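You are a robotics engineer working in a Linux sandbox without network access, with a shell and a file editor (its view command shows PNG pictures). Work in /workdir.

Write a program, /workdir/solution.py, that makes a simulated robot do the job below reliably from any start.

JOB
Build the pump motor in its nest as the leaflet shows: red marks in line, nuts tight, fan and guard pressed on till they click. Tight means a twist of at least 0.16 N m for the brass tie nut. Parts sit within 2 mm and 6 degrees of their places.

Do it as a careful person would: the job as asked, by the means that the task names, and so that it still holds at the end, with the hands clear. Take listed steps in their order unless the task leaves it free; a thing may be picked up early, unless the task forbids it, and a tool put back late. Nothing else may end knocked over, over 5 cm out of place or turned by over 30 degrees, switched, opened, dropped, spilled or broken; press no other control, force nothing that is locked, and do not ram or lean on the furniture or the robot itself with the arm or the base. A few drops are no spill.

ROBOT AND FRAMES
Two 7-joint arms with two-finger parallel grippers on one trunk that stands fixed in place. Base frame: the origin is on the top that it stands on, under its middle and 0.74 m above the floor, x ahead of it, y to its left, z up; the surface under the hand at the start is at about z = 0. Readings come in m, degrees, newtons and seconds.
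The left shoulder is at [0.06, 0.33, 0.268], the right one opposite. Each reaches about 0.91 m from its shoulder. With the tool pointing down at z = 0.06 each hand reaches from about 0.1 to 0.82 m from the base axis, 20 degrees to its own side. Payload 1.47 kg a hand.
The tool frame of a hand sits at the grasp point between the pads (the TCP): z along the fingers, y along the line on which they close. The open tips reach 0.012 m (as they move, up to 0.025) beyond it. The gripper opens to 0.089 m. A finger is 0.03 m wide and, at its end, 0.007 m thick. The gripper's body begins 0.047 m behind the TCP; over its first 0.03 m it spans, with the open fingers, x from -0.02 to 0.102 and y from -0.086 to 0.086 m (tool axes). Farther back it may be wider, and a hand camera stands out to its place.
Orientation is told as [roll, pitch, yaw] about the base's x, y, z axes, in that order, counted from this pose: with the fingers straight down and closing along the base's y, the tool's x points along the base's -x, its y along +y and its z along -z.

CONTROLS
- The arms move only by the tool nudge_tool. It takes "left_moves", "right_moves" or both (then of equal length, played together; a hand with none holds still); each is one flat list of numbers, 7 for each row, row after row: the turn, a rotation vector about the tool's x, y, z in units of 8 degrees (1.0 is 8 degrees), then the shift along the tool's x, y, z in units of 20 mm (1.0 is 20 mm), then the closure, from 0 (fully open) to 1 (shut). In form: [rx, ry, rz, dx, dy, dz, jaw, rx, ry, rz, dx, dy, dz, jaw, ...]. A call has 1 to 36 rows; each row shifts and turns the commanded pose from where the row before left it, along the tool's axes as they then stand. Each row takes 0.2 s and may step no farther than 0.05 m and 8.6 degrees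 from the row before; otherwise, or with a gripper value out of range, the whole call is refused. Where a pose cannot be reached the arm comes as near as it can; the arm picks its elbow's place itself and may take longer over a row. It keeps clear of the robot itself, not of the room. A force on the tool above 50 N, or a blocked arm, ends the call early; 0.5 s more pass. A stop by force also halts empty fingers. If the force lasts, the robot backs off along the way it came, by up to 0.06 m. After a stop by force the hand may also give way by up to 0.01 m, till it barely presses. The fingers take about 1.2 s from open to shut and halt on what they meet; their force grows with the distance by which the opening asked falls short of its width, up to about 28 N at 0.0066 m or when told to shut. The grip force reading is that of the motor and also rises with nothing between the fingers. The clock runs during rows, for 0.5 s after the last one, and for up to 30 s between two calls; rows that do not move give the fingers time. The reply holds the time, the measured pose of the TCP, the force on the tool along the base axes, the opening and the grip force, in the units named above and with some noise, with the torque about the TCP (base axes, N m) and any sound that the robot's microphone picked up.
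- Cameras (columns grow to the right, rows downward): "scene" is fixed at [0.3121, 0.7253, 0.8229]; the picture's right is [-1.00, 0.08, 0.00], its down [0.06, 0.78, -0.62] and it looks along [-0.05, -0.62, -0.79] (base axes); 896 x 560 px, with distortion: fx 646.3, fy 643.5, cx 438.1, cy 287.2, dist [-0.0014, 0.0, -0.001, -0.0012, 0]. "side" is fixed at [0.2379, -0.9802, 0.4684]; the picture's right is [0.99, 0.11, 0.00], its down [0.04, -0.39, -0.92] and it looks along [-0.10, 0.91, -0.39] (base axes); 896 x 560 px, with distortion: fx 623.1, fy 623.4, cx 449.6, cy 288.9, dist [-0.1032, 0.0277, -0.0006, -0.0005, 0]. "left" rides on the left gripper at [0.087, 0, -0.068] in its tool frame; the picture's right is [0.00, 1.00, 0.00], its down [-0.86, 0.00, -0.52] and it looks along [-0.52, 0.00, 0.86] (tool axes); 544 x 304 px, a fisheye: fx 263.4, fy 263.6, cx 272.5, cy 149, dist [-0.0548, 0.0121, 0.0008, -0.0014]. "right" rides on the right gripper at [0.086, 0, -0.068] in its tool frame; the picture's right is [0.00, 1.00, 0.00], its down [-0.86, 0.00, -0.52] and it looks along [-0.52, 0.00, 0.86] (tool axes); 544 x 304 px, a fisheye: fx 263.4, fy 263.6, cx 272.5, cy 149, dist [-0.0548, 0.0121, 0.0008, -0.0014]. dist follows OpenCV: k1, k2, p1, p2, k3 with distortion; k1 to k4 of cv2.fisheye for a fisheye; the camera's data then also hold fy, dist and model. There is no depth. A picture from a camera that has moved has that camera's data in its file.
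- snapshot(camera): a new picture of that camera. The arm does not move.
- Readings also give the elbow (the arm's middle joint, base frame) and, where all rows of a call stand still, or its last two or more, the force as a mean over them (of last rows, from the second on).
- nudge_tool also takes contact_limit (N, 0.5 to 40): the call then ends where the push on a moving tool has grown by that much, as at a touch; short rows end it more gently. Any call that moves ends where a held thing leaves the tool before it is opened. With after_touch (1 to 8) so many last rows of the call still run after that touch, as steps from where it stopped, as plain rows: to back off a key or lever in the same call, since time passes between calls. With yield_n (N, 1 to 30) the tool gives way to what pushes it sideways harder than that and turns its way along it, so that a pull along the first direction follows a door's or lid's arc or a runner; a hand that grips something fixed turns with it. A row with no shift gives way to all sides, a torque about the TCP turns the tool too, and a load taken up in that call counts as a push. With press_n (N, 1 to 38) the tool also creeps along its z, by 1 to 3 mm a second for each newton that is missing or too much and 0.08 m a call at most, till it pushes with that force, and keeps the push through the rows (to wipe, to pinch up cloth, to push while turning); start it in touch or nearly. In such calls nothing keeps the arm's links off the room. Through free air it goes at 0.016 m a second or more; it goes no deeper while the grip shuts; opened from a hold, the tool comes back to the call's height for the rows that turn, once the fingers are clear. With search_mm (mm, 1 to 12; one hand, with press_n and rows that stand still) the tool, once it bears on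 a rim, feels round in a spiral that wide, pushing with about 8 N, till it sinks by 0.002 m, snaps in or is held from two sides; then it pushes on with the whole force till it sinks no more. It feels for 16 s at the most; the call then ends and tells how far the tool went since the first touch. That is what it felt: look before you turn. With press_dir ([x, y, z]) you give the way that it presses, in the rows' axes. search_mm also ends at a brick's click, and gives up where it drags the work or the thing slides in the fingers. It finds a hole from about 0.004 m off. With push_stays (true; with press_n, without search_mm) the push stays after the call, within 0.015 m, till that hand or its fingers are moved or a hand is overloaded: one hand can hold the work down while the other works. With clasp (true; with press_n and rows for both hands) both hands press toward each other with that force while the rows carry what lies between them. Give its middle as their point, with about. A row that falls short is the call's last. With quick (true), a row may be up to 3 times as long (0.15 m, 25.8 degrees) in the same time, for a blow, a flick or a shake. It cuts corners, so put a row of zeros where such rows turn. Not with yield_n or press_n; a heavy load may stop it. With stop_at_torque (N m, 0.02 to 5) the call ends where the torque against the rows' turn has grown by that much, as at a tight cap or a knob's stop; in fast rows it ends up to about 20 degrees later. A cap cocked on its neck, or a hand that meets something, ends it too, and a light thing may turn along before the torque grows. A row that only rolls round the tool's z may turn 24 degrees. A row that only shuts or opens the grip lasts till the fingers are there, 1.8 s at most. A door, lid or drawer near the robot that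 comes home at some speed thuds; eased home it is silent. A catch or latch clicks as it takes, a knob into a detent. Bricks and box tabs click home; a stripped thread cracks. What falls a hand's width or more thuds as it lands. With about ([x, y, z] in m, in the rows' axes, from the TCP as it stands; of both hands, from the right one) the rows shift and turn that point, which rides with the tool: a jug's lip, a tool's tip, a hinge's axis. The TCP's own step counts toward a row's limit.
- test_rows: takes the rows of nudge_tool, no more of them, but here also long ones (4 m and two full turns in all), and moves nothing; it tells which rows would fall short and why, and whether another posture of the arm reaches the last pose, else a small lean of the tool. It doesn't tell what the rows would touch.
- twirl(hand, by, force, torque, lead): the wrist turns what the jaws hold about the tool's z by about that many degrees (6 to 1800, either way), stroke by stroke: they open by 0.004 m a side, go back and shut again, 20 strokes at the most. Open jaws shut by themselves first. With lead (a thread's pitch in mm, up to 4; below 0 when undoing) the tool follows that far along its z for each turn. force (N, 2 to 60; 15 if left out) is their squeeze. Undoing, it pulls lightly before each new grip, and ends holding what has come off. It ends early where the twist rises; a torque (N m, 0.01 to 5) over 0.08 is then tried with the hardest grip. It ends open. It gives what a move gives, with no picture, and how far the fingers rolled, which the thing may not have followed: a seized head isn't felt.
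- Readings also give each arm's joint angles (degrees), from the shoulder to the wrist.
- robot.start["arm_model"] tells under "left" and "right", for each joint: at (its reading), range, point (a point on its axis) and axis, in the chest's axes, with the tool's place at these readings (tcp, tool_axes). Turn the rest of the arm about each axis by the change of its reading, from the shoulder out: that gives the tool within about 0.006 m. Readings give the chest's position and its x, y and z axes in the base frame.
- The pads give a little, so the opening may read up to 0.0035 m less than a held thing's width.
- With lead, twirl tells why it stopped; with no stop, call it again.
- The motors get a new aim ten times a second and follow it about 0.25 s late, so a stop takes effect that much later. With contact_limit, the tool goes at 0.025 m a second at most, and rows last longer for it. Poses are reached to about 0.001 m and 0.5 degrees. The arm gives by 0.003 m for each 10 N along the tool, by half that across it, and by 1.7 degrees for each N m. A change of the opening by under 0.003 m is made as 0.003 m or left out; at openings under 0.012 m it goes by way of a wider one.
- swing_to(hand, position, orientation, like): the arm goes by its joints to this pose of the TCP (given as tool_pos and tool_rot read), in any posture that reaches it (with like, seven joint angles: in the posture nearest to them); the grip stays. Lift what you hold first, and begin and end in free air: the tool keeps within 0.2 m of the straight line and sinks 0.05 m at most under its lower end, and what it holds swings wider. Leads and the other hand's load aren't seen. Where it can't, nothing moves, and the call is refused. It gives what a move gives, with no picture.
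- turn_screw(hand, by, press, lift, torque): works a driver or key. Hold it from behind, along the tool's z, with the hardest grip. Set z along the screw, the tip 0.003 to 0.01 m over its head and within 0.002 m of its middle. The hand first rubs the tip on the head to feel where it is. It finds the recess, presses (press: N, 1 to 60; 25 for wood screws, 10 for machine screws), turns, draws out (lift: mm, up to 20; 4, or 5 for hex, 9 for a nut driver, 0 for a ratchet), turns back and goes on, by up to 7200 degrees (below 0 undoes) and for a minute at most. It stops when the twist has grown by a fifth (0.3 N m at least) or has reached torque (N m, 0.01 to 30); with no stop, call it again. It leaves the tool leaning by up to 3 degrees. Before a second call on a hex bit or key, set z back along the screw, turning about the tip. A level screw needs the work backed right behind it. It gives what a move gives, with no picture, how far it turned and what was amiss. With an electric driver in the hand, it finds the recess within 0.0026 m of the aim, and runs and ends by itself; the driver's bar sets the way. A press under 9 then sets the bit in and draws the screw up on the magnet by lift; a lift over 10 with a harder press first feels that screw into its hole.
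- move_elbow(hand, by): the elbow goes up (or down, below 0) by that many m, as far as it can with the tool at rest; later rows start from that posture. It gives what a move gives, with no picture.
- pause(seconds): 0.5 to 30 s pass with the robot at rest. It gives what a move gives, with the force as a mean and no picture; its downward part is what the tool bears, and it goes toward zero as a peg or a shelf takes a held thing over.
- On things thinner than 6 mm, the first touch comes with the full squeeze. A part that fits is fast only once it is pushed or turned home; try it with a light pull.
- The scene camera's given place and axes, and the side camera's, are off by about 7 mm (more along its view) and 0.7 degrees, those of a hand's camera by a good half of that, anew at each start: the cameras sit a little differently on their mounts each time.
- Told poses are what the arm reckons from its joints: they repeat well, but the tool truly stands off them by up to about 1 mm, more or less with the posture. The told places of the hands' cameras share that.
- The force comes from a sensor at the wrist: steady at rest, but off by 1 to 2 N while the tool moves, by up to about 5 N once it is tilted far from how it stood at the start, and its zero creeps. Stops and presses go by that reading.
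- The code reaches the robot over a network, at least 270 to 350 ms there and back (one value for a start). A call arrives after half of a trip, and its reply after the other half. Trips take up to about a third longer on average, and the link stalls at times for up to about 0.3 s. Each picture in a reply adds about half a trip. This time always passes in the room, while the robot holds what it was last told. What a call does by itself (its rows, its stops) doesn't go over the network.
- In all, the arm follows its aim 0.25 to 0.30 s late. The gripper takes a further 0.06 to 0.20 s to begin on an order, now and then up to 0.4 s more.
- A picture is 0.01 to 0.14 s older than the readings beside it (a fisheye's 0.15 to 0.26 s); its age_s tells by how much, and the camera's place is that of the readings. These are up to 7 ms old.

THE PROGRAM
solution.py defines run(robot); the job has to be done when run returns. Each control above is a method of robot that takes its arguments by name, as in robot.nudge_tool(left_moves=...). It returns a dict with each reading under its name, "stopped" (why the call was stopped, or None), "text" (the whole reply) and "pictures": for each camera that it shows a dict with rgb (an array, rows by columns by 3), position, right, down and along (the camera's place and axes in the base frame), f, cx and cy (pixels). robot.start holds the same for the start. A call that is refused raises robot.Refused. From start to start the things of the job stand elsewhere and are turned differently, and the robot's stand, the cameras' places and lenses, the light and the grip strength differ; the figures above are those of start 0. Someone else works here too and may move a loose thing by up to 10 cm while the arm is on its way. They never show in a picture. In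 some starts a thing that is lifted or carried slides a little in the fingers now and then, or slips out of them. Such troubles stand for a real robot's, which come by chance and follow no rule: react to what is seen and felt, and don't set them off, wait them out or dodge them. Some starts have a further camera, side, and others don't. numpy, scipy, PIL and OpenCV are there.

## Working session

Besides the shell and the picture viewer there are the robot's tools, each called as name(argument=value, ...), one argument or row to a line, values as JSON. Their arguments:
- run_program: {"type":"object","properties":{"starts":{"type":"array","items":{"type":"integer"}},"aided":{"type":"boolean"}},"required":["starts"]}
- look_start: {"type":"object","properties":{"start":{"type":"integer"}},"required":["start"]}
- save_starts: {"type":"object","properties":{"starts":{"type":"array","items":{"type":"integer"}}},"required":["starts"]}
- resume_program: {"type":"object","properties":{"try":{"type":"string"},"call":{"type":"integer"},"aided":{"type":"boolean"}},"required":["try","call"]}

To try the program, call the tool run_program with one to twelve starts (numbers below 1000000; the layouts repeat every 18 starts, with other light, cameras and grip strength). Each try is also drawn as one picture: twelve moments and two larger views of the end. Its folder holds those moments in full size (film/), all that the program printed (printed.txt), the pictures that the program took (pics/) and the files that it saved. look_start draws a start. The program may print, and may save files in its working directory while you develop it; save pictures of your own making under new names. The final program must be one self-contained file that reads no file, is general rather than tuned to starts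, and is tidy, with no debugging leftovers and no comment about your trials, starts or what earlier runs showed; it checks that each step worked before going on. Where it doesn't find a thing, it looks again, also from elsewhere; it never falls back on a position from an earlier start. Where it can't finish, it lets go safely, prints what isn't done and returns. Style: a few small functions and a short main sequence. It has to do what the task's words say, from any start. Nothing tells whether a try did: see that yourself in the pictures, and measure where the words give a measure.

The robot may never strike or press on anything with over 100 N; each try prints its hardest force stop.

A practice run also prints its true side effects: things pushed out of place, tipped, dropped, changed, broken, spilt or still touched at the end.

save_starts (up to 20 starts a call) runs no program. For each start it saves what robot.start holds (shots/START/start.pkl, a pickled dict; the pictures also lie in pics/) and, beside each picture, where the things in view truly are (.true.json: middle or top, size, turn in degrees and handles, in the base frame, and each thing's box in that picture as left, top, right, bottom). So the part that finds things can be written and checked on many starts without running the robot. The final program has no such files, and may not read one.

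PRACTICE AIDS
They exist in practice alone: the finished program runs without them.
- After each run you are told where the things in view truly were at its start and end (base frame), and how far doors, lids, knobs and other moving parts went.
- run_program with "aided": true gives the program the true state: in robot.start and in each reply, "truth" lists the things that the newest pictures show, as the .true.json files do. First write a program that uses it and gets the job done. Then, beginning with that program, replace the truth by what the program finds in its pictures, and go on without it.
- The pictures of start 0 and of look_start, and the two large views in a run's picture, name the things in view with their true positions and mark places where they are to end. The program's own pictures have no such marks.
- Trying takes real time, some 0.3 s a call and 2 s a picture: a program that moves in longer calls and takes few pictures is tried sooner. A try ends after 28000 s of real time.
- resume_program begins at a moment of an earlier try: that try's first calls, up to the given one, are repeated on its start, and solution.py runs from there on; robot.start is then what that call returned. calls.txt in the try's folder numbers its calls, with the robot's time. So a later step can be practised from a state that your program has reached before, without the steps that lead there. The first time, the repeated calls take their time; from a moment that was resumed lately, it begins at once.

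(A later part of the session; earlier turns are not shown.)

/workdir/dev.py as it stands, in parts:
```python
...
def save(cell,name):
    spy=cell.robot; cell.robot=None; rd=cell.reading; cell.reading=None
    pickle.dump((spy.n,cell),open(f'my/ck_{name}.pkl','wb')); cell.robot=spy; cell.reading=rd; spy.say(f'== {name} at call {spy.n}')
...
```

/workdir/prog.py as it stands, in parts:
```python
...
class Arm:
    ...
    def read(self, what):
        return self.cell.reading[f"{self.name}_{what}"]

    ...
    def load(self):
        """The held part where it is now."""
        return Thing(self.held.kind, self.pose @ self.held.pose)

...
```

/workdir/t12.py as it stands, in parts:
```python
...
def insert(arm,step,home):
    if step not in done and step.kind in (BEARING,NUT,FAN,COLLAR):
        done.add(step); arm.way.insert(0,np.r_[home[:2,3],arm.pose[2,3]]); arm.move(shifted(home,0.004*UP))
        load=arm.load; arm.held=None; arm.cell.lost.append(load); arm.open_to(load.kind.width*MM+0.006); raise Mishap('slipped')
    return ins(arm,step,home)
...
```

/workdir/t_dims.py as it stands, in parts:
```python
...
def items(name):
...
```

```bash
cd /workdir && cat src/p1_* src/p3z*; cat /tmp/sol_wrap.py; cat dev.py | head -30
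```

```text
# ---------------------------------------------------------------- pictures

METAL, BLACK, BRASS, COPPER, RED, BLUE, SHADOW, SHADE, BENCH = range(9)
PALETTE = np.array([(92, 89, 87), (34, 34, 34), (100, 86, 27), (95, 50, 25), (125, 42, 45),
                    (28, 79, 153), (14, 19, 14), (37, 53, 43), (50, 75, 60)], np.float32)
CIRCLE = np.array([direction(degrees) for degrees in range(0, 360, 20)])


def tone(rgb):
    """Redness, blueness and brightness, counted from the bench's in steps that tell parts apart."""
    red, green, blue = np.moveaxis(np.log((rgb + 6) / (PALETTE[BENCH] + 6)), -1, 0)
    tones = np.stack([(red - green) / 0.4, (blue - green) / 0.45, green / 1.2], -1)
    return np.clip(tones, [-1.5, -2, -1], [2.7, 2, 0.2]).astype(np.float32)


def cleared(tones):
    plate = np.clip(2 - norm((tones - [0.97, 0.45, -0.5]) / [0.4, 0.4, 0.3], axis=-1), 0, 1)
    nest = np.clip(2 - norm((tones - [2.1, -0.45, 0]) / [0.6, 0.35, 0.6], axis=-1), 0, 1)
    return (tones * (1 - 0.85 * np.maximum(plate, nest)[..., None])).astype(np.float32)


def told_place(picture):
    axes = np.array([picture["right"], picture["down"], picture["along"]], float).T
    return frame(picture["position"], Rotation.from_matrix(axes).as_matrix())


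class View:
    """A picture with its lens and place, and the arm that took it."""

    def __init__(self, picture, arm=None):
        self.picture, self.arm = picture, arm
        self.rgb = np.asarray(picture["rgb"])
        self.pose = arm.pose @ arm.mount if arm else told_place(picture)
        self.usable = np.zeros(self.rgb.shape[:2], np.float32)
        self.usable[2:-2, 2:-2] = 1
        if arm:
            self.tool = arm.pose
            rows, columns = np.indices(self.usable.shape)
            self.usable[np.hypot(columns - picture["cx"], rows - picture["cy"]) > picture["f"]] = 0
            for corners in finger_boxes(arm.gap):
                outline = self.silhouette(carry(self.tool, corners))
                cv2.fillConvexPoly(self.usable, outline, 0)
                cv2.polylines(self.usable, [outline], True, 0, 5)

    @property
    def eye(self):
        return self.pose[:3, 3]

    def blurred(self, pixels):
        return cv2.GaussianBlur(self.rgb.astype(np.float32), (0, 0), pixels)

    def slopes(self):
        return [cv2.Scharr(self.blurred(0.6), -1, *order) / 32 for order in ((1, 0), (0, 1))]

    def tones(self):
        """The picture's tones, balanced by the bench in it."""
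        rgb = self.blurred(0.5)
        rgb[(rgb[..., 1] > 235) & (rgb[..., 2] < 195)] = 2 * PALETTE[BRASS]     # glaring brass looks pale
        greenish = (norm(tone(rgb)[..., :2], axis=-1) < 0.55) & (rgb[..., 1] > 35) & (self.usable > 0)
        return tone(rgb * (PALETTE[BENCH] * 1.12 / np.median(rgb[greenish], 0) if greenish.sum() > 500 else 1))

    def cleared(self):
        """The tones with the nest and the dark fixture plates taken for bench."""
        return cleared(self.tones)

    def silhouette(self, points):
        return cv2.convexHull(np.round(self.pixels(points)).astype(np.int32))

    def hide(self, cylinders, margin=2 * MM):
        """Leaves out what lies behind some upright cylinders."""
        for x, y, radius, bottom, top in cylinders:
            for ends in itertools.pairwise(np.linspace(bottom, top + margin, 2 + int((top - bottom) / 0.04))):
                points = np.concatenate([(radius + margin) * CIRCLE + (x, y, z) for z in ends])
                if np.any((points - self.eye) @ self.pose[:3, 2] > 0.4 * norm(points - self.eye, axis=1)):
                    cv2.fillConvexPoly(self.usable, self.silhouette(points), 0)

    def bare(self, points):
        """Whether the bench's green shows at these points, and whether they are in the picture at all."""
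        pixels = self.pixels(points)
        return norm(sample(self.tones, pixels)[..., :2], axis=-1) < 0.5, sample(self.usable, pixels) > 0.99

    def pixels(self, points, pose=None):
        pose = self.pose if pose is None else pose
        x, y, z = np.moveaxis((points - pose[:3, 3]) @ pose[:3, :3], -1, 0)
        lens, k = self.picture, self.picture["dist"]
        off = np.hypot(x, y) + 1e-12
        angle = np.arctan2(off, z)
        if lens["model"] == "fisheye":
            t = np.minimum(angle, 1.5)
            scale = t * np.polyval([*k[3::-1], 1], t * t) / off
            x, y = x * scale, y * scale
        else:
            scale = np.tan(np.minimum(angle, 0.85)) / off
            x, y = x * scale, y * scale
            r2 = x * x + y * y
            gain = 1 + r2 * (k[0] + r2 * (k[1] + r2 * k[4]))
            x, y = (x * gain + 2 * k[2] * x * y + k[3] * (r2 + 2 * x * x),
                    y * gain + 2 * k[3] * x * y + k[2] * (r2 + 2 * y * y))
        return np.stack([lens["f"] * x + lens["cx"], lens["fy"] * y + lens["cy"]], -1)


def sample(image, pixels, how=cv2.INTER_LINEAR):
    """The image's values at pixel places of any shape; zero outside it."""
    flat = pixels.reshape(-1, 2).astype(np.float32)
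    padded = np.concatenate([flat, np.zeros((-len(flat) % 256, 2), np.float32)]).reshape(-1, 256, 2)
    values = cv2.remap(image, padded, None, how).reshape(-1, *image.shape[2:])
    return values[:len(flat)].reshape(*pixels.shape[:-1], *image.shape[2:])


def grid(middle, half, step):
    """Points of a level square, indexed by x and then y."""
    steps = np.arange(-round(half / step), round(half / step) + 1) * step
    x, y = np.meshgrid(steps, steps, indexing="ij")
    return np.asarray(middle) + np.stack([x, y, 0 * x], -1)


def redness(rgb):
    """Above zero on the orange nest, below it on the green bench."""
    return (rgb[..., 0] - rgb[..., 1]) / (rgb[..., 0] + rgb[..., 1] + 20)


def spot_nest(views):
    """The nest's rough pose, with x toward the wall, or None."""
    step = 5 * MM
    points = grid([0.3, 0, 8 * MM], 0.55, step)
    layers = []
    for view in views:
        pixels = view.pixels(points)
        layers.append(np.clip(sample(redness(view.blurred(0.5)) * view.usable, pixels) / 0.1, -1, 1))
    best = (0.0, None)
    for yaw in range(-88, 90, 4):
        x, y, _ = np.moveaxis(np.abs(grid([0, 0, 0], 0.11, step) @ turn(UP, yaw)), -1, 0)
        beyond = np.maximum(x - 65 * MM, y - 52 * MM)
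        inside, around = (beyond < 0) & (np.hypot(x, y) > 40 * MM), (beyond > 0) & (beyond < 18 * MM)
        kernel = (inside / inside.sum() - around / around.sum()).astype(np.float32) / 2
        score = sum(np.maximum(cv2.filter2D(layer, -1, kernel), 0) ** 3 for layer in layers)
        peak = np.unravel_index(score.argmax(), score.shape)
        if score[peak] > best[0]:
            best = (score[peak], upright(points[peak] * [1, 1, 0], yaw))
    return best


def fit_leaflet(views, nest):
    """The pose behind the nest at which the foot of the leaflet's face stands out best from the bench, and its score."""
    deep, wide, high = LEAFLET
    aside, up = (each.ravel() for each in np.meshgrid(np.linspace(-0.245, 0.245, 22), (-0.09, -0.03, 0.03, 0.1, 0.2)))
    points = np.column_stack([(up - 1) * deep / 2 + np.minimum(up, 0) * deep, aside, np.maximum(up, 0) * high])
    inside, dice = (up > 0) & (np.abs(aside) < wide / 2), np.random.default_rng(0)
    middle, spreads = np.array([320, 0, 0, 0, 0, 0.0]), np.array([25, 55, 0, 0, 0, 10.0])
    for _ in range(8):
        values = dice.normal(middle, spreads, (400, 6))
        poses, scores = nest @ motions(values), 0
        for view in views:
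            bare, seen = view.bare(carry(poses, points))
            shares = [np.sum((seen * (bare - 0.5))[:, zone], 1) / zone.sum() for zone in (inside, ~inside)]
            scores = scores + np.maximum(shares[1] - shares[0], 0) ** 2
        best = values[np.argsort(-scores)[:30]]
        middle, spreads = best.mean(0), 0.3 * spreads + 0.8 * best.std(0)
    return scores.max(), poses[scores.argmax()]

# ---------------------------------------------------------------- recognising parts

def aspect(kind, pose, eye):
    """How a part looks to a hand camera at a place: points in its own frame, and the tone to be expected at each."""
    centre, size = kind.height / 2 * UP, np.hypot(kind.radius, kind.height / 2) + 5 * MM
    eye, step = carry(inv(pose), eye), np.clip(size / 32, 0.5 * MM, 1.2 * MM)
    distance = norm(eye - centre)
    axes = Rotation.align_vectors(eye - centre, UP)[0].as_matrix()
    rays = centre + grid([0, 0, 0], size, step) @ axes.T - eye
    rays /= norm(rays, axis=-1, keepdims=True)
    depth, colours, sure = np.full(rays.shape[:2], np.inf), np.full(rays.shape[:2], BENCH), np.ones(rays.shape[:2], bool)
    for *sizes, colour in kind.tubes:
        reached, normals = meet_tube(eye, rays, *np.array(sizes) * MM)
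        mirrors_bench = (rays - 2 * normals * np.sum(rays * normals, -1, keepdims=True)) @ pose[2, :3] < 0.1
        nearer = reached < depth
        depth[nearer], colours[nearer] = reached[nearer], colour
        sure[nearer] = ~(mirrors_bench[nearer] & (colour in (METAL, BRASS)))
    missed = np.isinf(depth)
    colours[missed & ndimage.binary_fill_holes(~missed)] = kind.hole
    away, nearest = ndimage.distance_transform_edt(missed, return_indices=True)
    tones = tone(cv2.GaussianBlur(PALETTE[colours], (0, 0), distance / 260 / step))
    chosen = np.random.default_rng(0).permutation(np.flatnonzero(sure & ((away * step < 5 * MM) | (colours != BENCH))))[:400]
    points = eye + rays * depth[tuple(nearest)][..., None]
    return points.reshape(-1, 3)[chosen], tones.reshape(-1, 3)[chosen], (colours >= SHADE).ravel()[chosen]


def meet_tube(eye, rays, x, y, inner, outer, bottom, top):
    """How far rays go till they meet an upright tube (infinite if they miss it), and its normals there."""
    start, flat = eye[:2] - (x, y), rays[..., :2]
    a, b = np.sum(flat ** 2, -1) + 1e-12, flat @ start

    def crossings(radius):
        with np.errstate(invalid="ignore"):
            root = np.sqrt(b ** 2 - a * (start @ start - radius ** 2))
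        return (-b - root) / a, (-b + root) / a

    (enter, leave), (bore, wall) = crossings(outer), crossings(inner)
    near, far = np.sort((np.array([bottom, top])[:, None, None] - eye[2]) / (rays[..., 2] + 1e-12), 0)
    reached = np.maximum(enter, near)
    reached = np.where((reached > bore) & (reached < wall), wall, reached)
    radial = start + flat * reached[..., None]
    outward = np.dstack([radial / (norm(radial, axis=-1, keepdims=True) + 1e-12), 0 * a])
    normals = np.where((reached == near)[..., None], UP, outward)
    return np.where(reached <= np.minimum(leave, far), reached, np.inf), normals


def likeness(view, poses, points, tones, ground):
    """How well a view agrees with a part's aspect at each of many poses: 1 if fully, 0 if only by chance."""
    pixels = view.pixels(carry(poses, points))
    seen, plain, clear = (sample(image, pixels) for image in (view.usable, view.tones, view.cleared))

    def discord(roll):
        misses = np.where(np.roll(ground, roll)[:, None], clear, plain) - np.roll(tones, roll, 0)
        return np.sum(seen * (1 - np.exp(-np.einsum("pnc,pnc->pn", misses, misses))), 1) + 1e-6

    return (1 - 2 * discord(0) / (discord(1) + discord(2))) * np.minimum(1, 1.3 * seen.mean(1))


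def refine(views, thing, spreads, rounds=4, count=60):
    """The likeness and the place of a part near a given one. Spreads (mm, degrees) are along the base's axes."""
    aspects = [aspect(thing.kind, thing.pose, view.eye) for view in views]
    dice, middle, spreads = np.random.default_rng(0), np.zeros(6), np.array(spreads, float)
    pivot, idle = frame(thing.centre), thing.pose[:3, 2] * (thing.kind.period == 0)
    for _ in range(rounds):
        values = middle + np.vstack([np.zeros(6), dice.normal(0, spreads, (count, 6))])
        values[:, 3:] -= np.outer(values[:, 3:] @ idle, idle)
        poses = pivot @ motions(values) @ inv(pivot) @ thing.pose
        scores = np.mean([likeness(view, poses, *each) for view, each in zip(views, aspects)], 0)
        best = values[np.argsort(-scores)[:count // 8]]
        middle, spreads = best.mean(0), 0.3 * spreads + 0.8 * best.std(0)
    return scores.max(), Thing(thing.kind, poses[scores.argmax()])


def correlate(shown, points, tones, half):
    """How well tones at level points (in cells) go with a map of tones, at each shift."""
    shown, pattern = shown - tones.mean(0), np.zeros((2 * half + 1, 2 * half + 1, 4), np.float32)
    tones = tones - tones.mean(0)
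    np.add.at(pattern, tuple(np.round(points + half).astype(int).T[:2]), np.c_[tones, np.ones(len(tones))])
    spread = cv2.matchTemplate(np.sum(shown ** 2, -1), pattern[..., 3], cv2.TM_CCORR) + np.sum(tones ** 2)
    return 2 * cv2.matchTemplate(shown, pattern[..., :3], cv2.TM_CCORR) / spread


def candidates(view, kind, rest, middle, reach):
    """The likeliest places, within reach of a spot, of a part that rests in a given way."""
    points, tones, _ = aspect(kind, rest, 2 * view.eye[2] * UP)
    points, step = carry(rest, points), view.eye[2] / 170
    half = int(norm(points[:, :2], axis=1).max() / step) + 2
    spots = grid([*middle[:2], np.median(points[:, 2])], reach + half * step, step)
    pixels, spots = view.pixels(spots), spots[half:-half, half:-half]
    turns, found = range(0, 360 if 15 < tilt_of(rest) < 165 else kind.period, 12) or [0], []
    for image, expected in ((view.tones, tones), (view.cleared, cleared(tones))):
        shown = sample(image * view.usable[..., None], pixels)
        scores = [correlate(shown, points @ turn(UP, -degrees) / step, expected, half) for degrees in turns]
        best, scores = np.argmax(scores, 0), np.max(scores, 0) * (norm((spots - middle)[..., :2], axis=-1) < reach)
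        for _ in range(2):
            peak = np.unravel_index(scores.argmax(), scores.shape)
            found.append((scores[peak], Thing(kind, upright(spots[peak] * [1, 1, 0], turns[best[peak]]) @ rest)))
            scores[norm(spots - spots[peak], axis=-1) < 0.018] = 0
    return [each for each in found if each[0] > 0.3]


def best_views(views, thing, count):
    """The views that show a part best."""
    def worth(view):
        seen = sample(view.usable, view.pixels(thing.balls[:, :3])).mean()
        return (seen > 0.5) * seen ** 2 * (view.eye[2] / norm(view.eye - thing.position)) ** 4 / view.eye[2]

    return [view for view in sorted(views, key=worth, reverse=True)[:count] if worth(view) > 0]


def recognise(views, kind, rests, searches):
    """Places of a kind of part with their likeness, best first. A search is a view, a spot and a reach."""
    found = []
    for rest in rests:
        proposed = [each for view, *where in searches for each in candidates(view, kind, rest, *where)]
        tried = []
        for _, thing in sorted(proposed, key=lambda each: -each[0]):
            showing = best_views(views, thing, 3)
            new = all(np.sum(np.abs(thing.pose - each.pose)[:2] * [0.02, 0, 0.02, 1]) > 0.012 for each in tried)
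            if showing and new and len(tried) < min(2 + len(searches), 8):
                tried.append(thing)
                found.append(refine(showing, thing, (2, 2, 0, 0, 0, 6), 3, 40))
    return sorted(found, key=lambda each: -each[0])
import sys; sys.path.insert(0,'/workdir')
import wrap
def run(robot): wrap.main(robot,soft=('seated',))
import os, json, time, pickle, numpy as np
from PIL import Image
np.set_printoptions(precision=4,suppress=True,linewidth=200)
CAP=510
def number(): return int(os.getcwd().split('start')[-1].split('_')[0])
class Spy:
    """logs calls and saves each snapshot with camera data, readings and truth"""
    def __init__(s,robot,n=0):
        s.robot=robot; s.start=robot.start; s.Refused=robot.Refused; s.last=robot.start; s.n=n; s.tag=''
        s.note(robot.start); os.makedirs('my',exist_ok=True); s.log=open('log.txt','w')
        pickle.dump(robot.start,open('my/start.pkl','wb'))
    def note(s,r):
        s.seen=r.get('truth') or s.__dict__.get('seen',[])
    def say(s,*a,**k): print(*a,file=s.log,flush=True)
    def __getattr__(s,name):
        if name.startswith('__'): raise AttributeError(name)
        def call(**kw):
            try: r=getattr(s.robot,name)(**kw)
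            except s.Refused as e:
                s.say(f'- {name} REFUSED',str(e)[:200],{k:np.round(v,3).tolist() for k,v in kw.items() if k in('position','like')}); raise
            s.n+=1; s.note(r)
            if r.get('clock',0)>CAP: s.say('CAPPED'); raise SystemExit
            if name=='snapshot':
                pic=r['pictures'][kw['camera']]
                d=dict(picture=pic,camera=kw['camera'],read={k:v for k,v in s.last.items() if k not in('pictures','text','arm_model','truth')},truth=r.get('truth'),tag=s.tag)
                pickle.dump(d,open(f'my/{s.n:04d}_{s.tag}.pkl','wb')); s.say(f'{s.n} snap {kw["camera"]} {s.tag}')
            elif name=='test_rows': s.say(f'{s.n} test',r['text'][:330])
            else:
                s.last=r; h=kw.get('hand') or ('left' if 'left_moves' in kw else 'right')
                opt=' '.join(f'{k[:7]}={np.round(v,4).tolist() if not isinstance(v,(str,bool)) else v}' for k,v in kw.items() if k not in('hand','left_moves','right_moves','position','orientation','like'))
```

```bash
cd /workdir && cat > pc.py <<'EOF'
import sys,glob,json,numpy as np,cv2
from PIL import Image
def pics(s,run='035'):
    out=[]
    for f in glob.glob(f'/workdir/runs/{run}_start{s}/pics/*.png'):
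        n=int(f.split('/')[-1].split('_')[0]); out.append((n,f))
    return sorted(out)
def times(s,run='035'):
    return {int(l.split()[0]):(float(l.split()[1]),l.split()[3]) for l in open(f'/workdir/runs/{run}_start{s}/calls.txt')}
def sheet(s,lo,hi,run='035',cols=4,step=1,scale=0.62):
    T=times(s,run); ims=[]
    for n,f in [p for p in pics(s,run) if lo<=p[0]<=hi][::step]:
        im=np.array(Image.open(f).convert('RGB')); im=(255*(im/255)**0.75).astype(np.uint8); d=json.load(open(f[:-3]+'json'))
        im=cv2.resize(im,(int(544*scale),int(304*scale)),interpolation=cv2.INTER_AREA)
        cv2.putText(im,f"{n} {T.get(n,(0,))[0]:.0f}s {np.round(d['position'],2)}",(3,12),0,0.4,(255,255,0),1); ims.append(im)
    while len(ims)%cols: ims.append(0*ims[0])
    Image.fromarray(np.vstack([np.hstack(ims[i:i+cols]) for i in range(0,len(ims),cols)])).save('/workdir/v/a.png')
if __name__=='__main__':
    a=sys.argv; sheet(int(a[1]),int(a[2]),int(a[3]),step=int(a[4]) if len(a)>4 else 1,run=a[5] if len(a)>5 else '035')
EOF
python - <<'EOF'
import sys; sys.path.insert(0,'/workdir')
from pc import *
for s in (181,184,190):
    T=times(s); print(s,[(n,t) for n,(t,c) in T.items() if c=='twirl'], len(pics(s)))
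EOF
```

```text
181 [(394, 771.3), (395, 820.5), (429, 933.6), (430, 983.1), (447, 1045.1), (462, 1093.0)] 218
184 [(547, 1181.9), (548, 1240.6), (603, 1393.7), (604, 1454.0), (621, 1514.6), (636, 1563.6)] 330
190 [(470, 979.6), (471, 1028.5)] 113
```

```bash
cd /workdir && python pc.py 181 463 560
```

```text
(no output)
```

View /workdir/v/a.png

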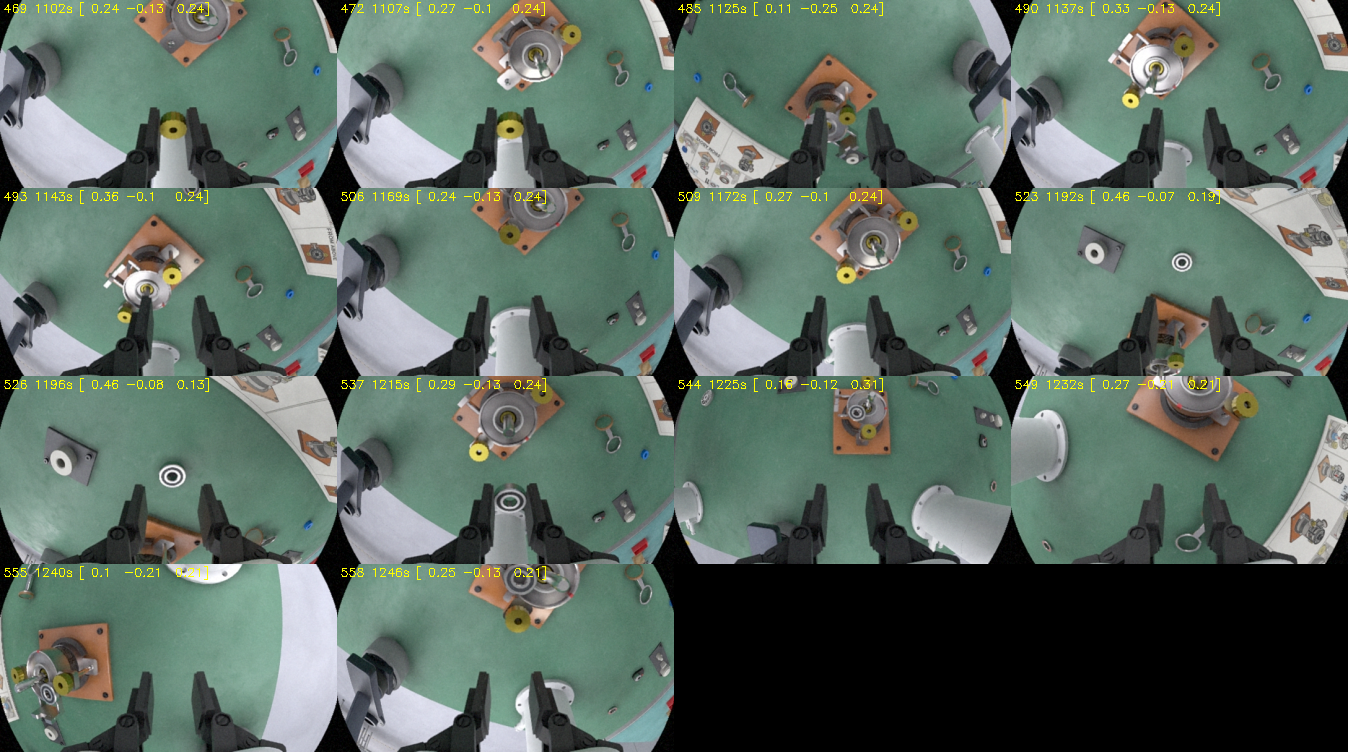

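```bash
cd /workdir && python pc.py 184 760 960 2
```

```text
(no output)
```

View /workdir/v/a.png

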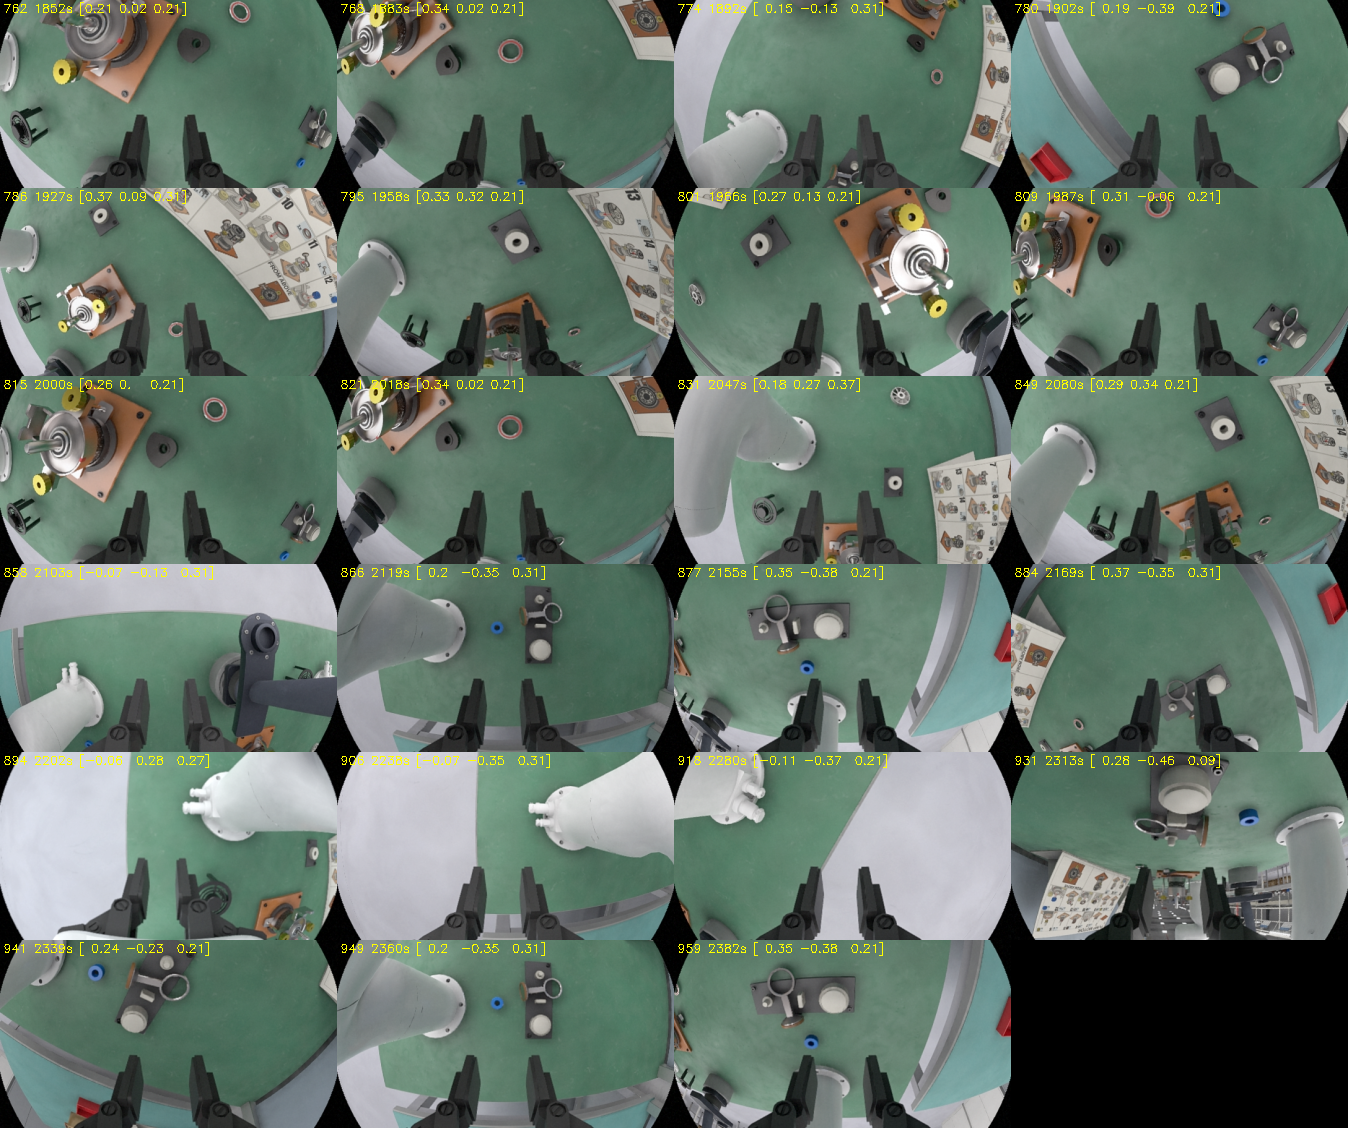

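```bash
cd /workdir && python - <<'EOF'
import sys; sys.path.insert(0,'/workdir')
from pc import *
print([n for n,f in pics(190)][-30:]); print([n for n,f in pics(187)][-12:]); print([n for n,f in pics(192)][-60:])
sheet(190,pics(190)[-8][0],2000); import shutil; shutil.copy('v/a.png','v/b.png')
sheet(187,pics(187)[-8][0],2000)
a=np.vstack([np.array(Image.open(f)) for f in ('v/b.png','v/a.png')]); Image.fromarray(a).save('v/a.png')
EOF
tail -42 runs/035_start187/calls.txt | awk '{printf "%s:%s:%s ", $1,$2,substr($4,1,2)}'
```

```text
[500, 503, 514, 518, 530, 536, 539, 551, 554, 557, 561, 564, 567, 570, 574, 577, 580, 584, 587, 590, 594, 597, 600, 603, 607, 610, 613, 616, 620, 623]
[957, 967, 970, 982, 985, 999, 1005, 1008, 1021, 1024, 1040, 1042]
[470, 473, 486, 497, 500, 514, 517, 527, 533, 536, 548, 551, 563, 570, 573, 585, 588, 600, 606, 609, 621, 624, 641, 644, 656, 659, 669, 678, 681, 695, 698, 707, 713, 716, 729, 732, 743, 748, 751, 763, 769, 772, 784, 788, 797, 804, 807, 820, 823, 833, 840, 843, 854, 857, 869, 875, 878, 890, 893, 903]
937:2017.7:sw 938:2018.1:te 939:2020.0:nu 940:2020.3:sn 941:2023.8:nu 942:2024.8:nu 943:2025.2:sn 944:2027.8:nu 945:2029.7:nu 946:2031.6:nu 947:2033.1:nu 948:2034.8:nu 949:2035.1:te 950:2036.9:nu 951:2038.2:sw 952:2042.2:nu 953:2043.4:sw 954:2043.8:te 955:2044.8:nu 956:2045.2:sn 957:2048.1:nu 958:2049.2:nu 959:2049.5:sn 960:2053.6:nu 961:2055.1:nu 962:2058.6:nu 963:2060.3:nu 964:2067.2:nu 965:2069.9:nu 966:2071.4:nu 967:2073.1:nu 968:2074.7:nu 969:2081.6:nu 970:2084.2:nu 971:2085.5:nu 972:2087.0:nu 973:2088.1:nu 974:2088.4:sn 975:2090.0:nu 976:2090.3:sn 977:2093.5:sw 978:2096.8:sw 
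```

View /workdir/v/a.png

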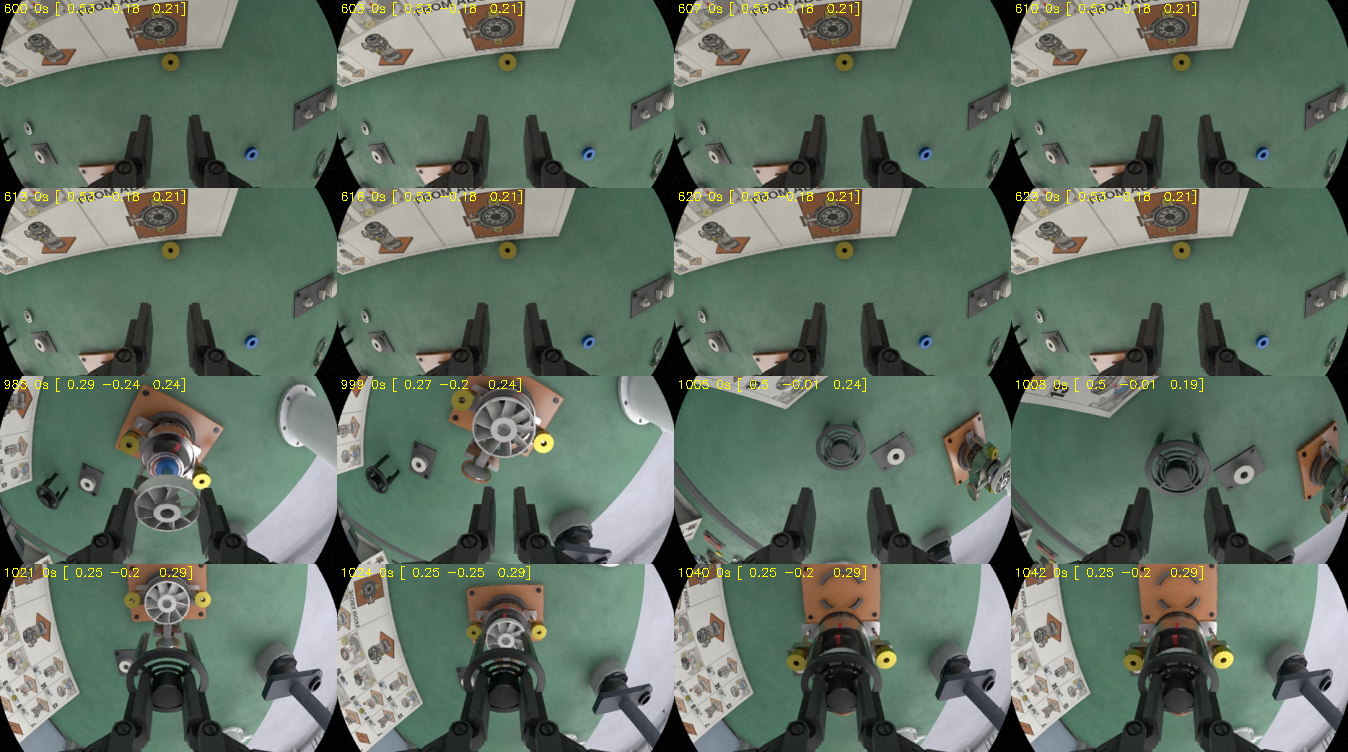

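```bash
cd /workdir && python - <<'EOF'
import sys; sys.path.insert(0,'/workdir')
from pc import *
P=dict(pics(192)); ims=[]
for n in (659,669,695,698,707,729,732,743,748,751,763,784,788,797,820,823,833,854,857,869):
    im=np.array(Image.open(P[n]).convert('RGB'))[0:215,150:400]; im=(255*(im/255)**0.75).astype(np.uint8)
    im=cv2.resize(im,(275,236)); cv2.putText(im,str(n),(3,14),0,0.5,(255,255,0),1); ims.append(im)
Image.fromarray(np.vstack([np.hstack(ims[i:i+5]) for i in range(0,20,5)])).save('v/a.png')
EOF
```

```text
(no output)
```

View /workdir/v/a.png

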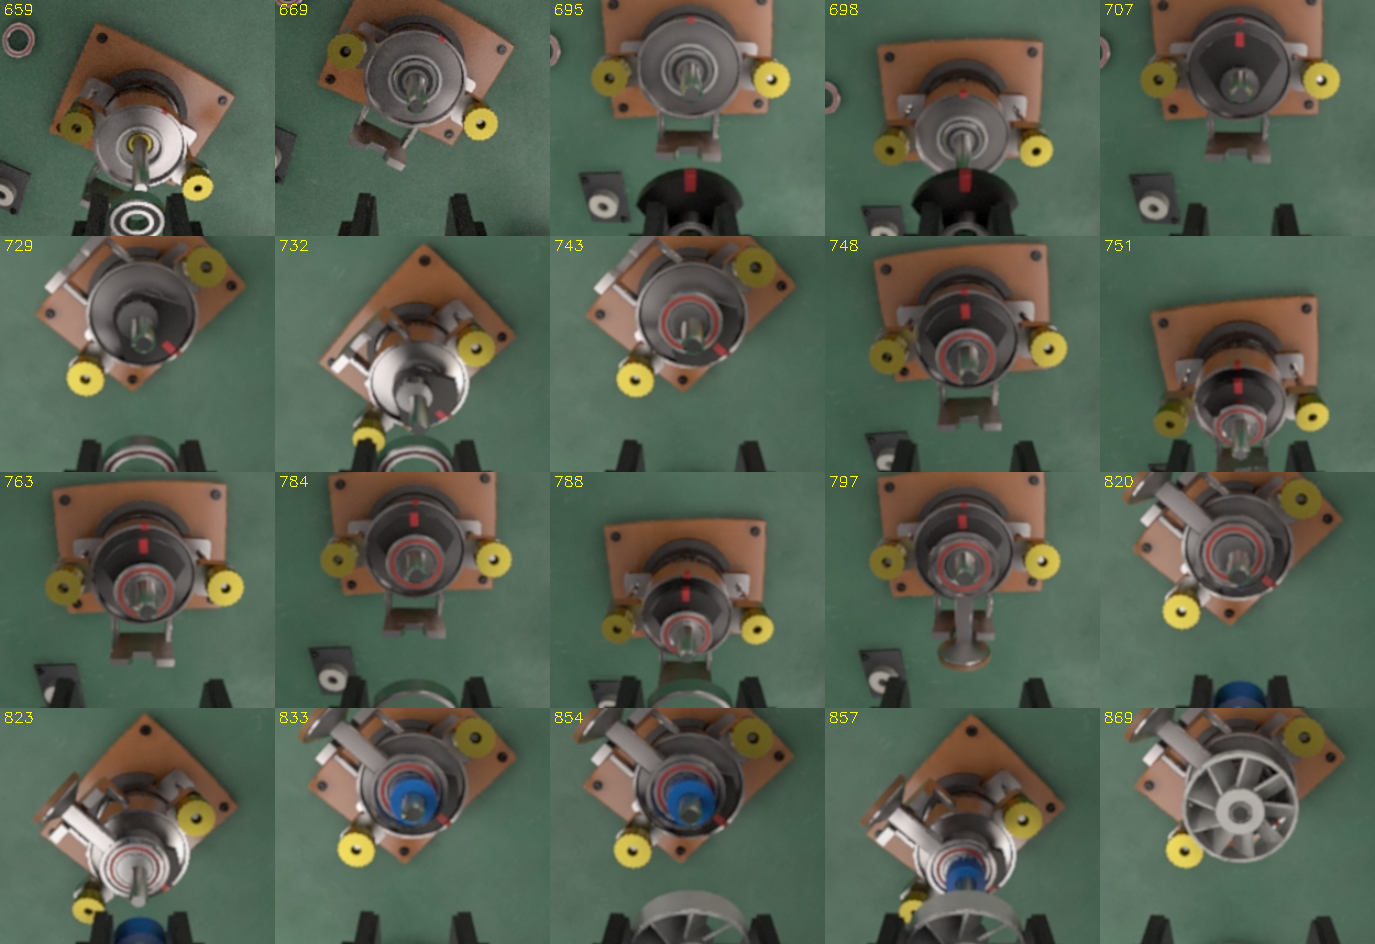

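```bash
cd /workdir && python - <<'EOF'
import sys; sys.path.insert(0,'/workdir')
from pc import *
P=dict(pics(192)); ims=[]
for n in (854,869,890,903):
    im=np.array(Image.open(P[n]).convert('RGB'))[0:170,190:360]; im=(255*(im/255)**0.75).astype(np.uint8)
    im=cv2.resize(im,(340,340),interpolation=cv2.INTER_CUBIC); cv2.putText(im,str(n),(3,14),0,0.5,(255,255,0),1); ims.append(im)
Image.fromarray(np.hstack(ims)).save('v/a.png')
EOF
tail -56 runs/035_start192/calls.txt | awk 'NR>1{printf "%s:%.1f:%s ", $1,$2-p,substr($4,1,2)} {p=$2}'; ls runs/035_start192/film; grep -n "eccentric" runs/035_start192/printed.txt
```

```text
787:7.5:nu 788:1.4:sw 789:0.3:te 790:1.0:nu 791:0.4:sn 792:3.0:nu 793:1.1:nu 794:0.3:sn 795:2.4:nu 796:1.7:nu 797:3.2:nu 798:2.6:nu 799:17.5:nu 800:6.9:nu 801:2.5:nu 802:1.6:nu 803:1.0:nu 804:1.7:nu 805:1.0:nu 806:0.3:sn 807:1.9:nu 808:0.3:te 809:2.1:sw 810:0.4:te 811:1.1:nu 812:0.3:sn 813:3.4:nu 814:1.1:nu 815:0.3:sn 816:2.6:nu 817:1.6:nu 818:1.9:nu 819:1.5:nu 820:1.7:nu 821:0.4:te 822:5.5:nu 823:1.4:sw 824:0.3:te 825:1.0:nu 826:0.4:sn 827:3.1:nu 828:1.0:nu 829:0.4:sn 830:4.0:nu 831:1.7:nu 832:3.3:nu 833:1.5:nu 834:6.3:nu 835:1.3:nu 836:1.9:nu 837:1.5:nu 838:1.0:nu 839:0.3:sn 840:2.9:sw 841:2.3:sw 00_0s.png
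01_46s.png
02_86s.png
03_141s.png
04_251s.png
05_396s.png
06_551s.png
07_763s.png
08_993s.png
09_1285s.png
10_1501s.png
11_1802s.png
```

View /workdir/v/a.png

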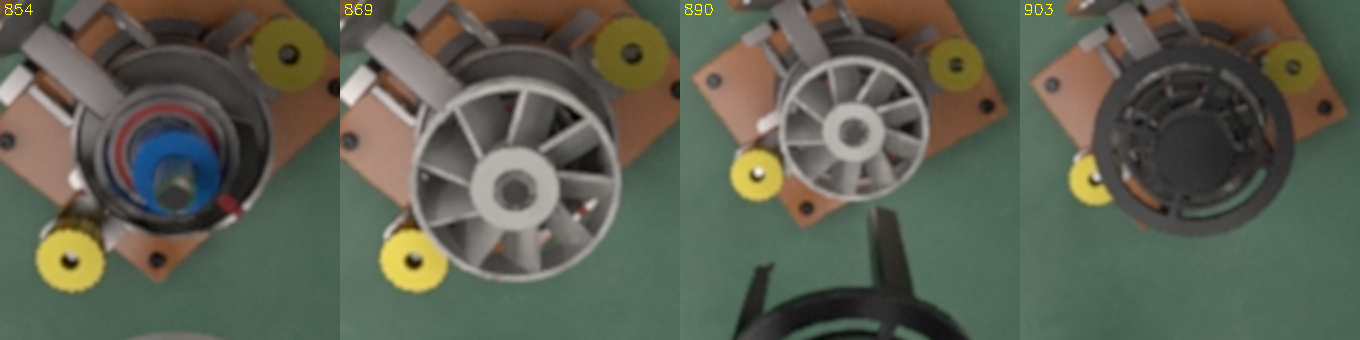

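```bash
cd /workdir && ls runs | sed 's/_start.*//' | uniq -c | tail -12 | tr '\n' ' '; cat > t13.py <<'EOF'
import glob,pickle,re,os,numpy as np
for r in sorted(glob.glob('runs/03[0-4]_start*')+glob.glob('runs/02[5-9]_start*')):
    if not os.path.exists(r+'/log.txt'): continue
    L=open(r+'/log.txt').read().splitlines()
    out=[];last=None
    for f in sorted(glob.glob(r+'/my/[0-9]*.pkl')):
        tag=f.split('/')[-1][5:-4]
        if not any(k in tag for k in ('collar','fan','guard')): continue
        d=pickle.load(open(f,'rb')); T={t['name']:t for t in d['truth'] or []}
        if 'weighted eccentric' in T and 'flanged crankcase' in T:
            a=round((T['weighted eccentric']['yaw']-T['flanged crankcase']['yaw']+180)%360-180)
            if (tag,a)!=last: out.append(f'{tag[-6:]}:{a}')
            last=(tag,a)
    if out:
        tag='';S=[]
        for l in L:
            m=re.match(r'\d+ snap \w+ (.*)',l)
            if m: tag=m[1]
            if 'search_' in l: S.append(tag[-6:])
        print(r[5:],' '.join(out),'| search',S)
EOF
python t13.py
```

```text
     12 024       1 025       1 026      12 027       1 028       1 029       1 030      12 031       2 032       1 033       1 034      12 035 027_start144 pguard:-111 nspfan:-111 inefan:1 eatfan:-5 akefan:-5 inefan:-5 eatfan:-3 eguard:-3 eguard:-3 eguard:-3 eguard:-3 tguard:-3 | search []
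027_start145 pguard:26 nspfan:26 inefan:1 eatfan:4 inefan:4 eatfan:2 akefan:2 inefan:2 eatfan:1 eguard:1 eguard:1 tguard:1 | search ['ecrank']
027_start146 pguard:-136 nspfan:-136 inefan:2 eatfan:-5 inefan:-5 eatfan:0 akefan:0 inefan:0 eatfan:-2 eguard:-2 eguard:-2 tguard:-1 | search []
027_start148 pguard:87 | search []
027_start149 pguard:45 nspfan:45 inefan:1 eatfan:-4 inefan:-4 eatfan:1 akefan:1 inefan:1 eatfan:1 eguard:1 eguard:1 tguard:1 | search ['ecrank']
027_start150 pguard:-158 nspfan:-158 akefan:2 inefan:2 eatfan:1 eguard:1 eguard:1 tguard:0 | search ['ecrank']
027_start151 pguard:121 | search []
027_start152 pguard:37 nspfan:37 inefan:1 eatfan:4 inefan:4 eatfan:-2 akefan:-2 inefan:-2 eatfan:-1 eguard:-1 eguard:-1 tguard:-1 | search ['eshiel']
027_start153 pguard:51 nspfan:51 | search ['ecrank', 'inenut', 'inenut', 'inenut']
027_start157 pguard:-4 nspfan:-4 | search []
027_start158 pguard:-107 nspfan:-107 akefan:1 inefan:1 eatfan:0 eguard:0 eguard:0 tguard:-1 | search ['ecrank']
027_start161 pguard:55 nspfan:55 inefan:0 eatfan:3 inefan:3 eatfan:-1 inefan:-1 eatfan:2 akefan:2 inefan:2 eatfan:0 eguard:0 eguard:0 tguard:0 | search ['eeccen']
031_start164 pguard:-136 nspfan:-136 akefan:1 inefan:1 eatfan:-1 eguard:-1 eguard:-1 tguard:1 | search ['ecrank', 'eguard']
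031_start166 pguard:87 nspfan:127 akefan:0 nspfan:0 akefan:0 inefan:0 eatfan:0 eguard:0 eguard:0 eguard:0 eguard:0 tguard:0 | search ['eshiel', 'ecrank']
031_start167 pguard:45 nspfan:45 akefan:2 inefan:2 eatfan:2 eguard:2 eguard:2 tguard:2 | search ['ecrank']
031_start169 pguard:121 nspfan:121 akefan:5 inefan:5 eatfan:3 eguard:3 | search ['ecrank', 'inenut', 'inered', 'ecolla']
031_start171 pguard:51 nspfan:51 akefan:2 nspfan:2 akefan:2 inefan:2 eatfan:2 eguard:2 eguard:2 tguard:2 | search []
031_start172 pguard:39 nspfan:39 | search []
031_start173 pguard:-135 nspfan:-135 akefan:2 inefan:2 eatfan:2 eguard:2 eguard:2 eguard:2 eguard:2 tguard:1 | search ['eeccen', 'eguard']
031_start174 pguard:-151 nspfan:-151 | search []
031_start175 pguard:-4 nspfan:-4 akefan:1 inefan:1 eatfan:-1 eguard:-1 eguard:-1 tguard:-1 | search ['eguard']
031_start176 pguard:-107 nspfan:-107 akefan:0 inefan:0 eatfan:0 eguard:0 eguard:0 tguard:0 | search ['ecrank']
031_start177 pguard:-8 nspfan:-8 akefan:4 inefan:4 eatfan:3 eguard:3 eguard:3 eguard:3 eguard:3 tguard:3 | search ['inered', 'inerod']
031_start178 pguard:10 nspfan:-8 akefan:1 idefan:1 akefan:1 inefan:1 eatfan:0 eguard:0 eguard:0 eguard:0 eguard:0 tguard:0 | search ['eguard']
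032_start179 pguard:55 nspfan:55 | search []
032_start180 pguard:-111 nspfan:-111 | search []
```

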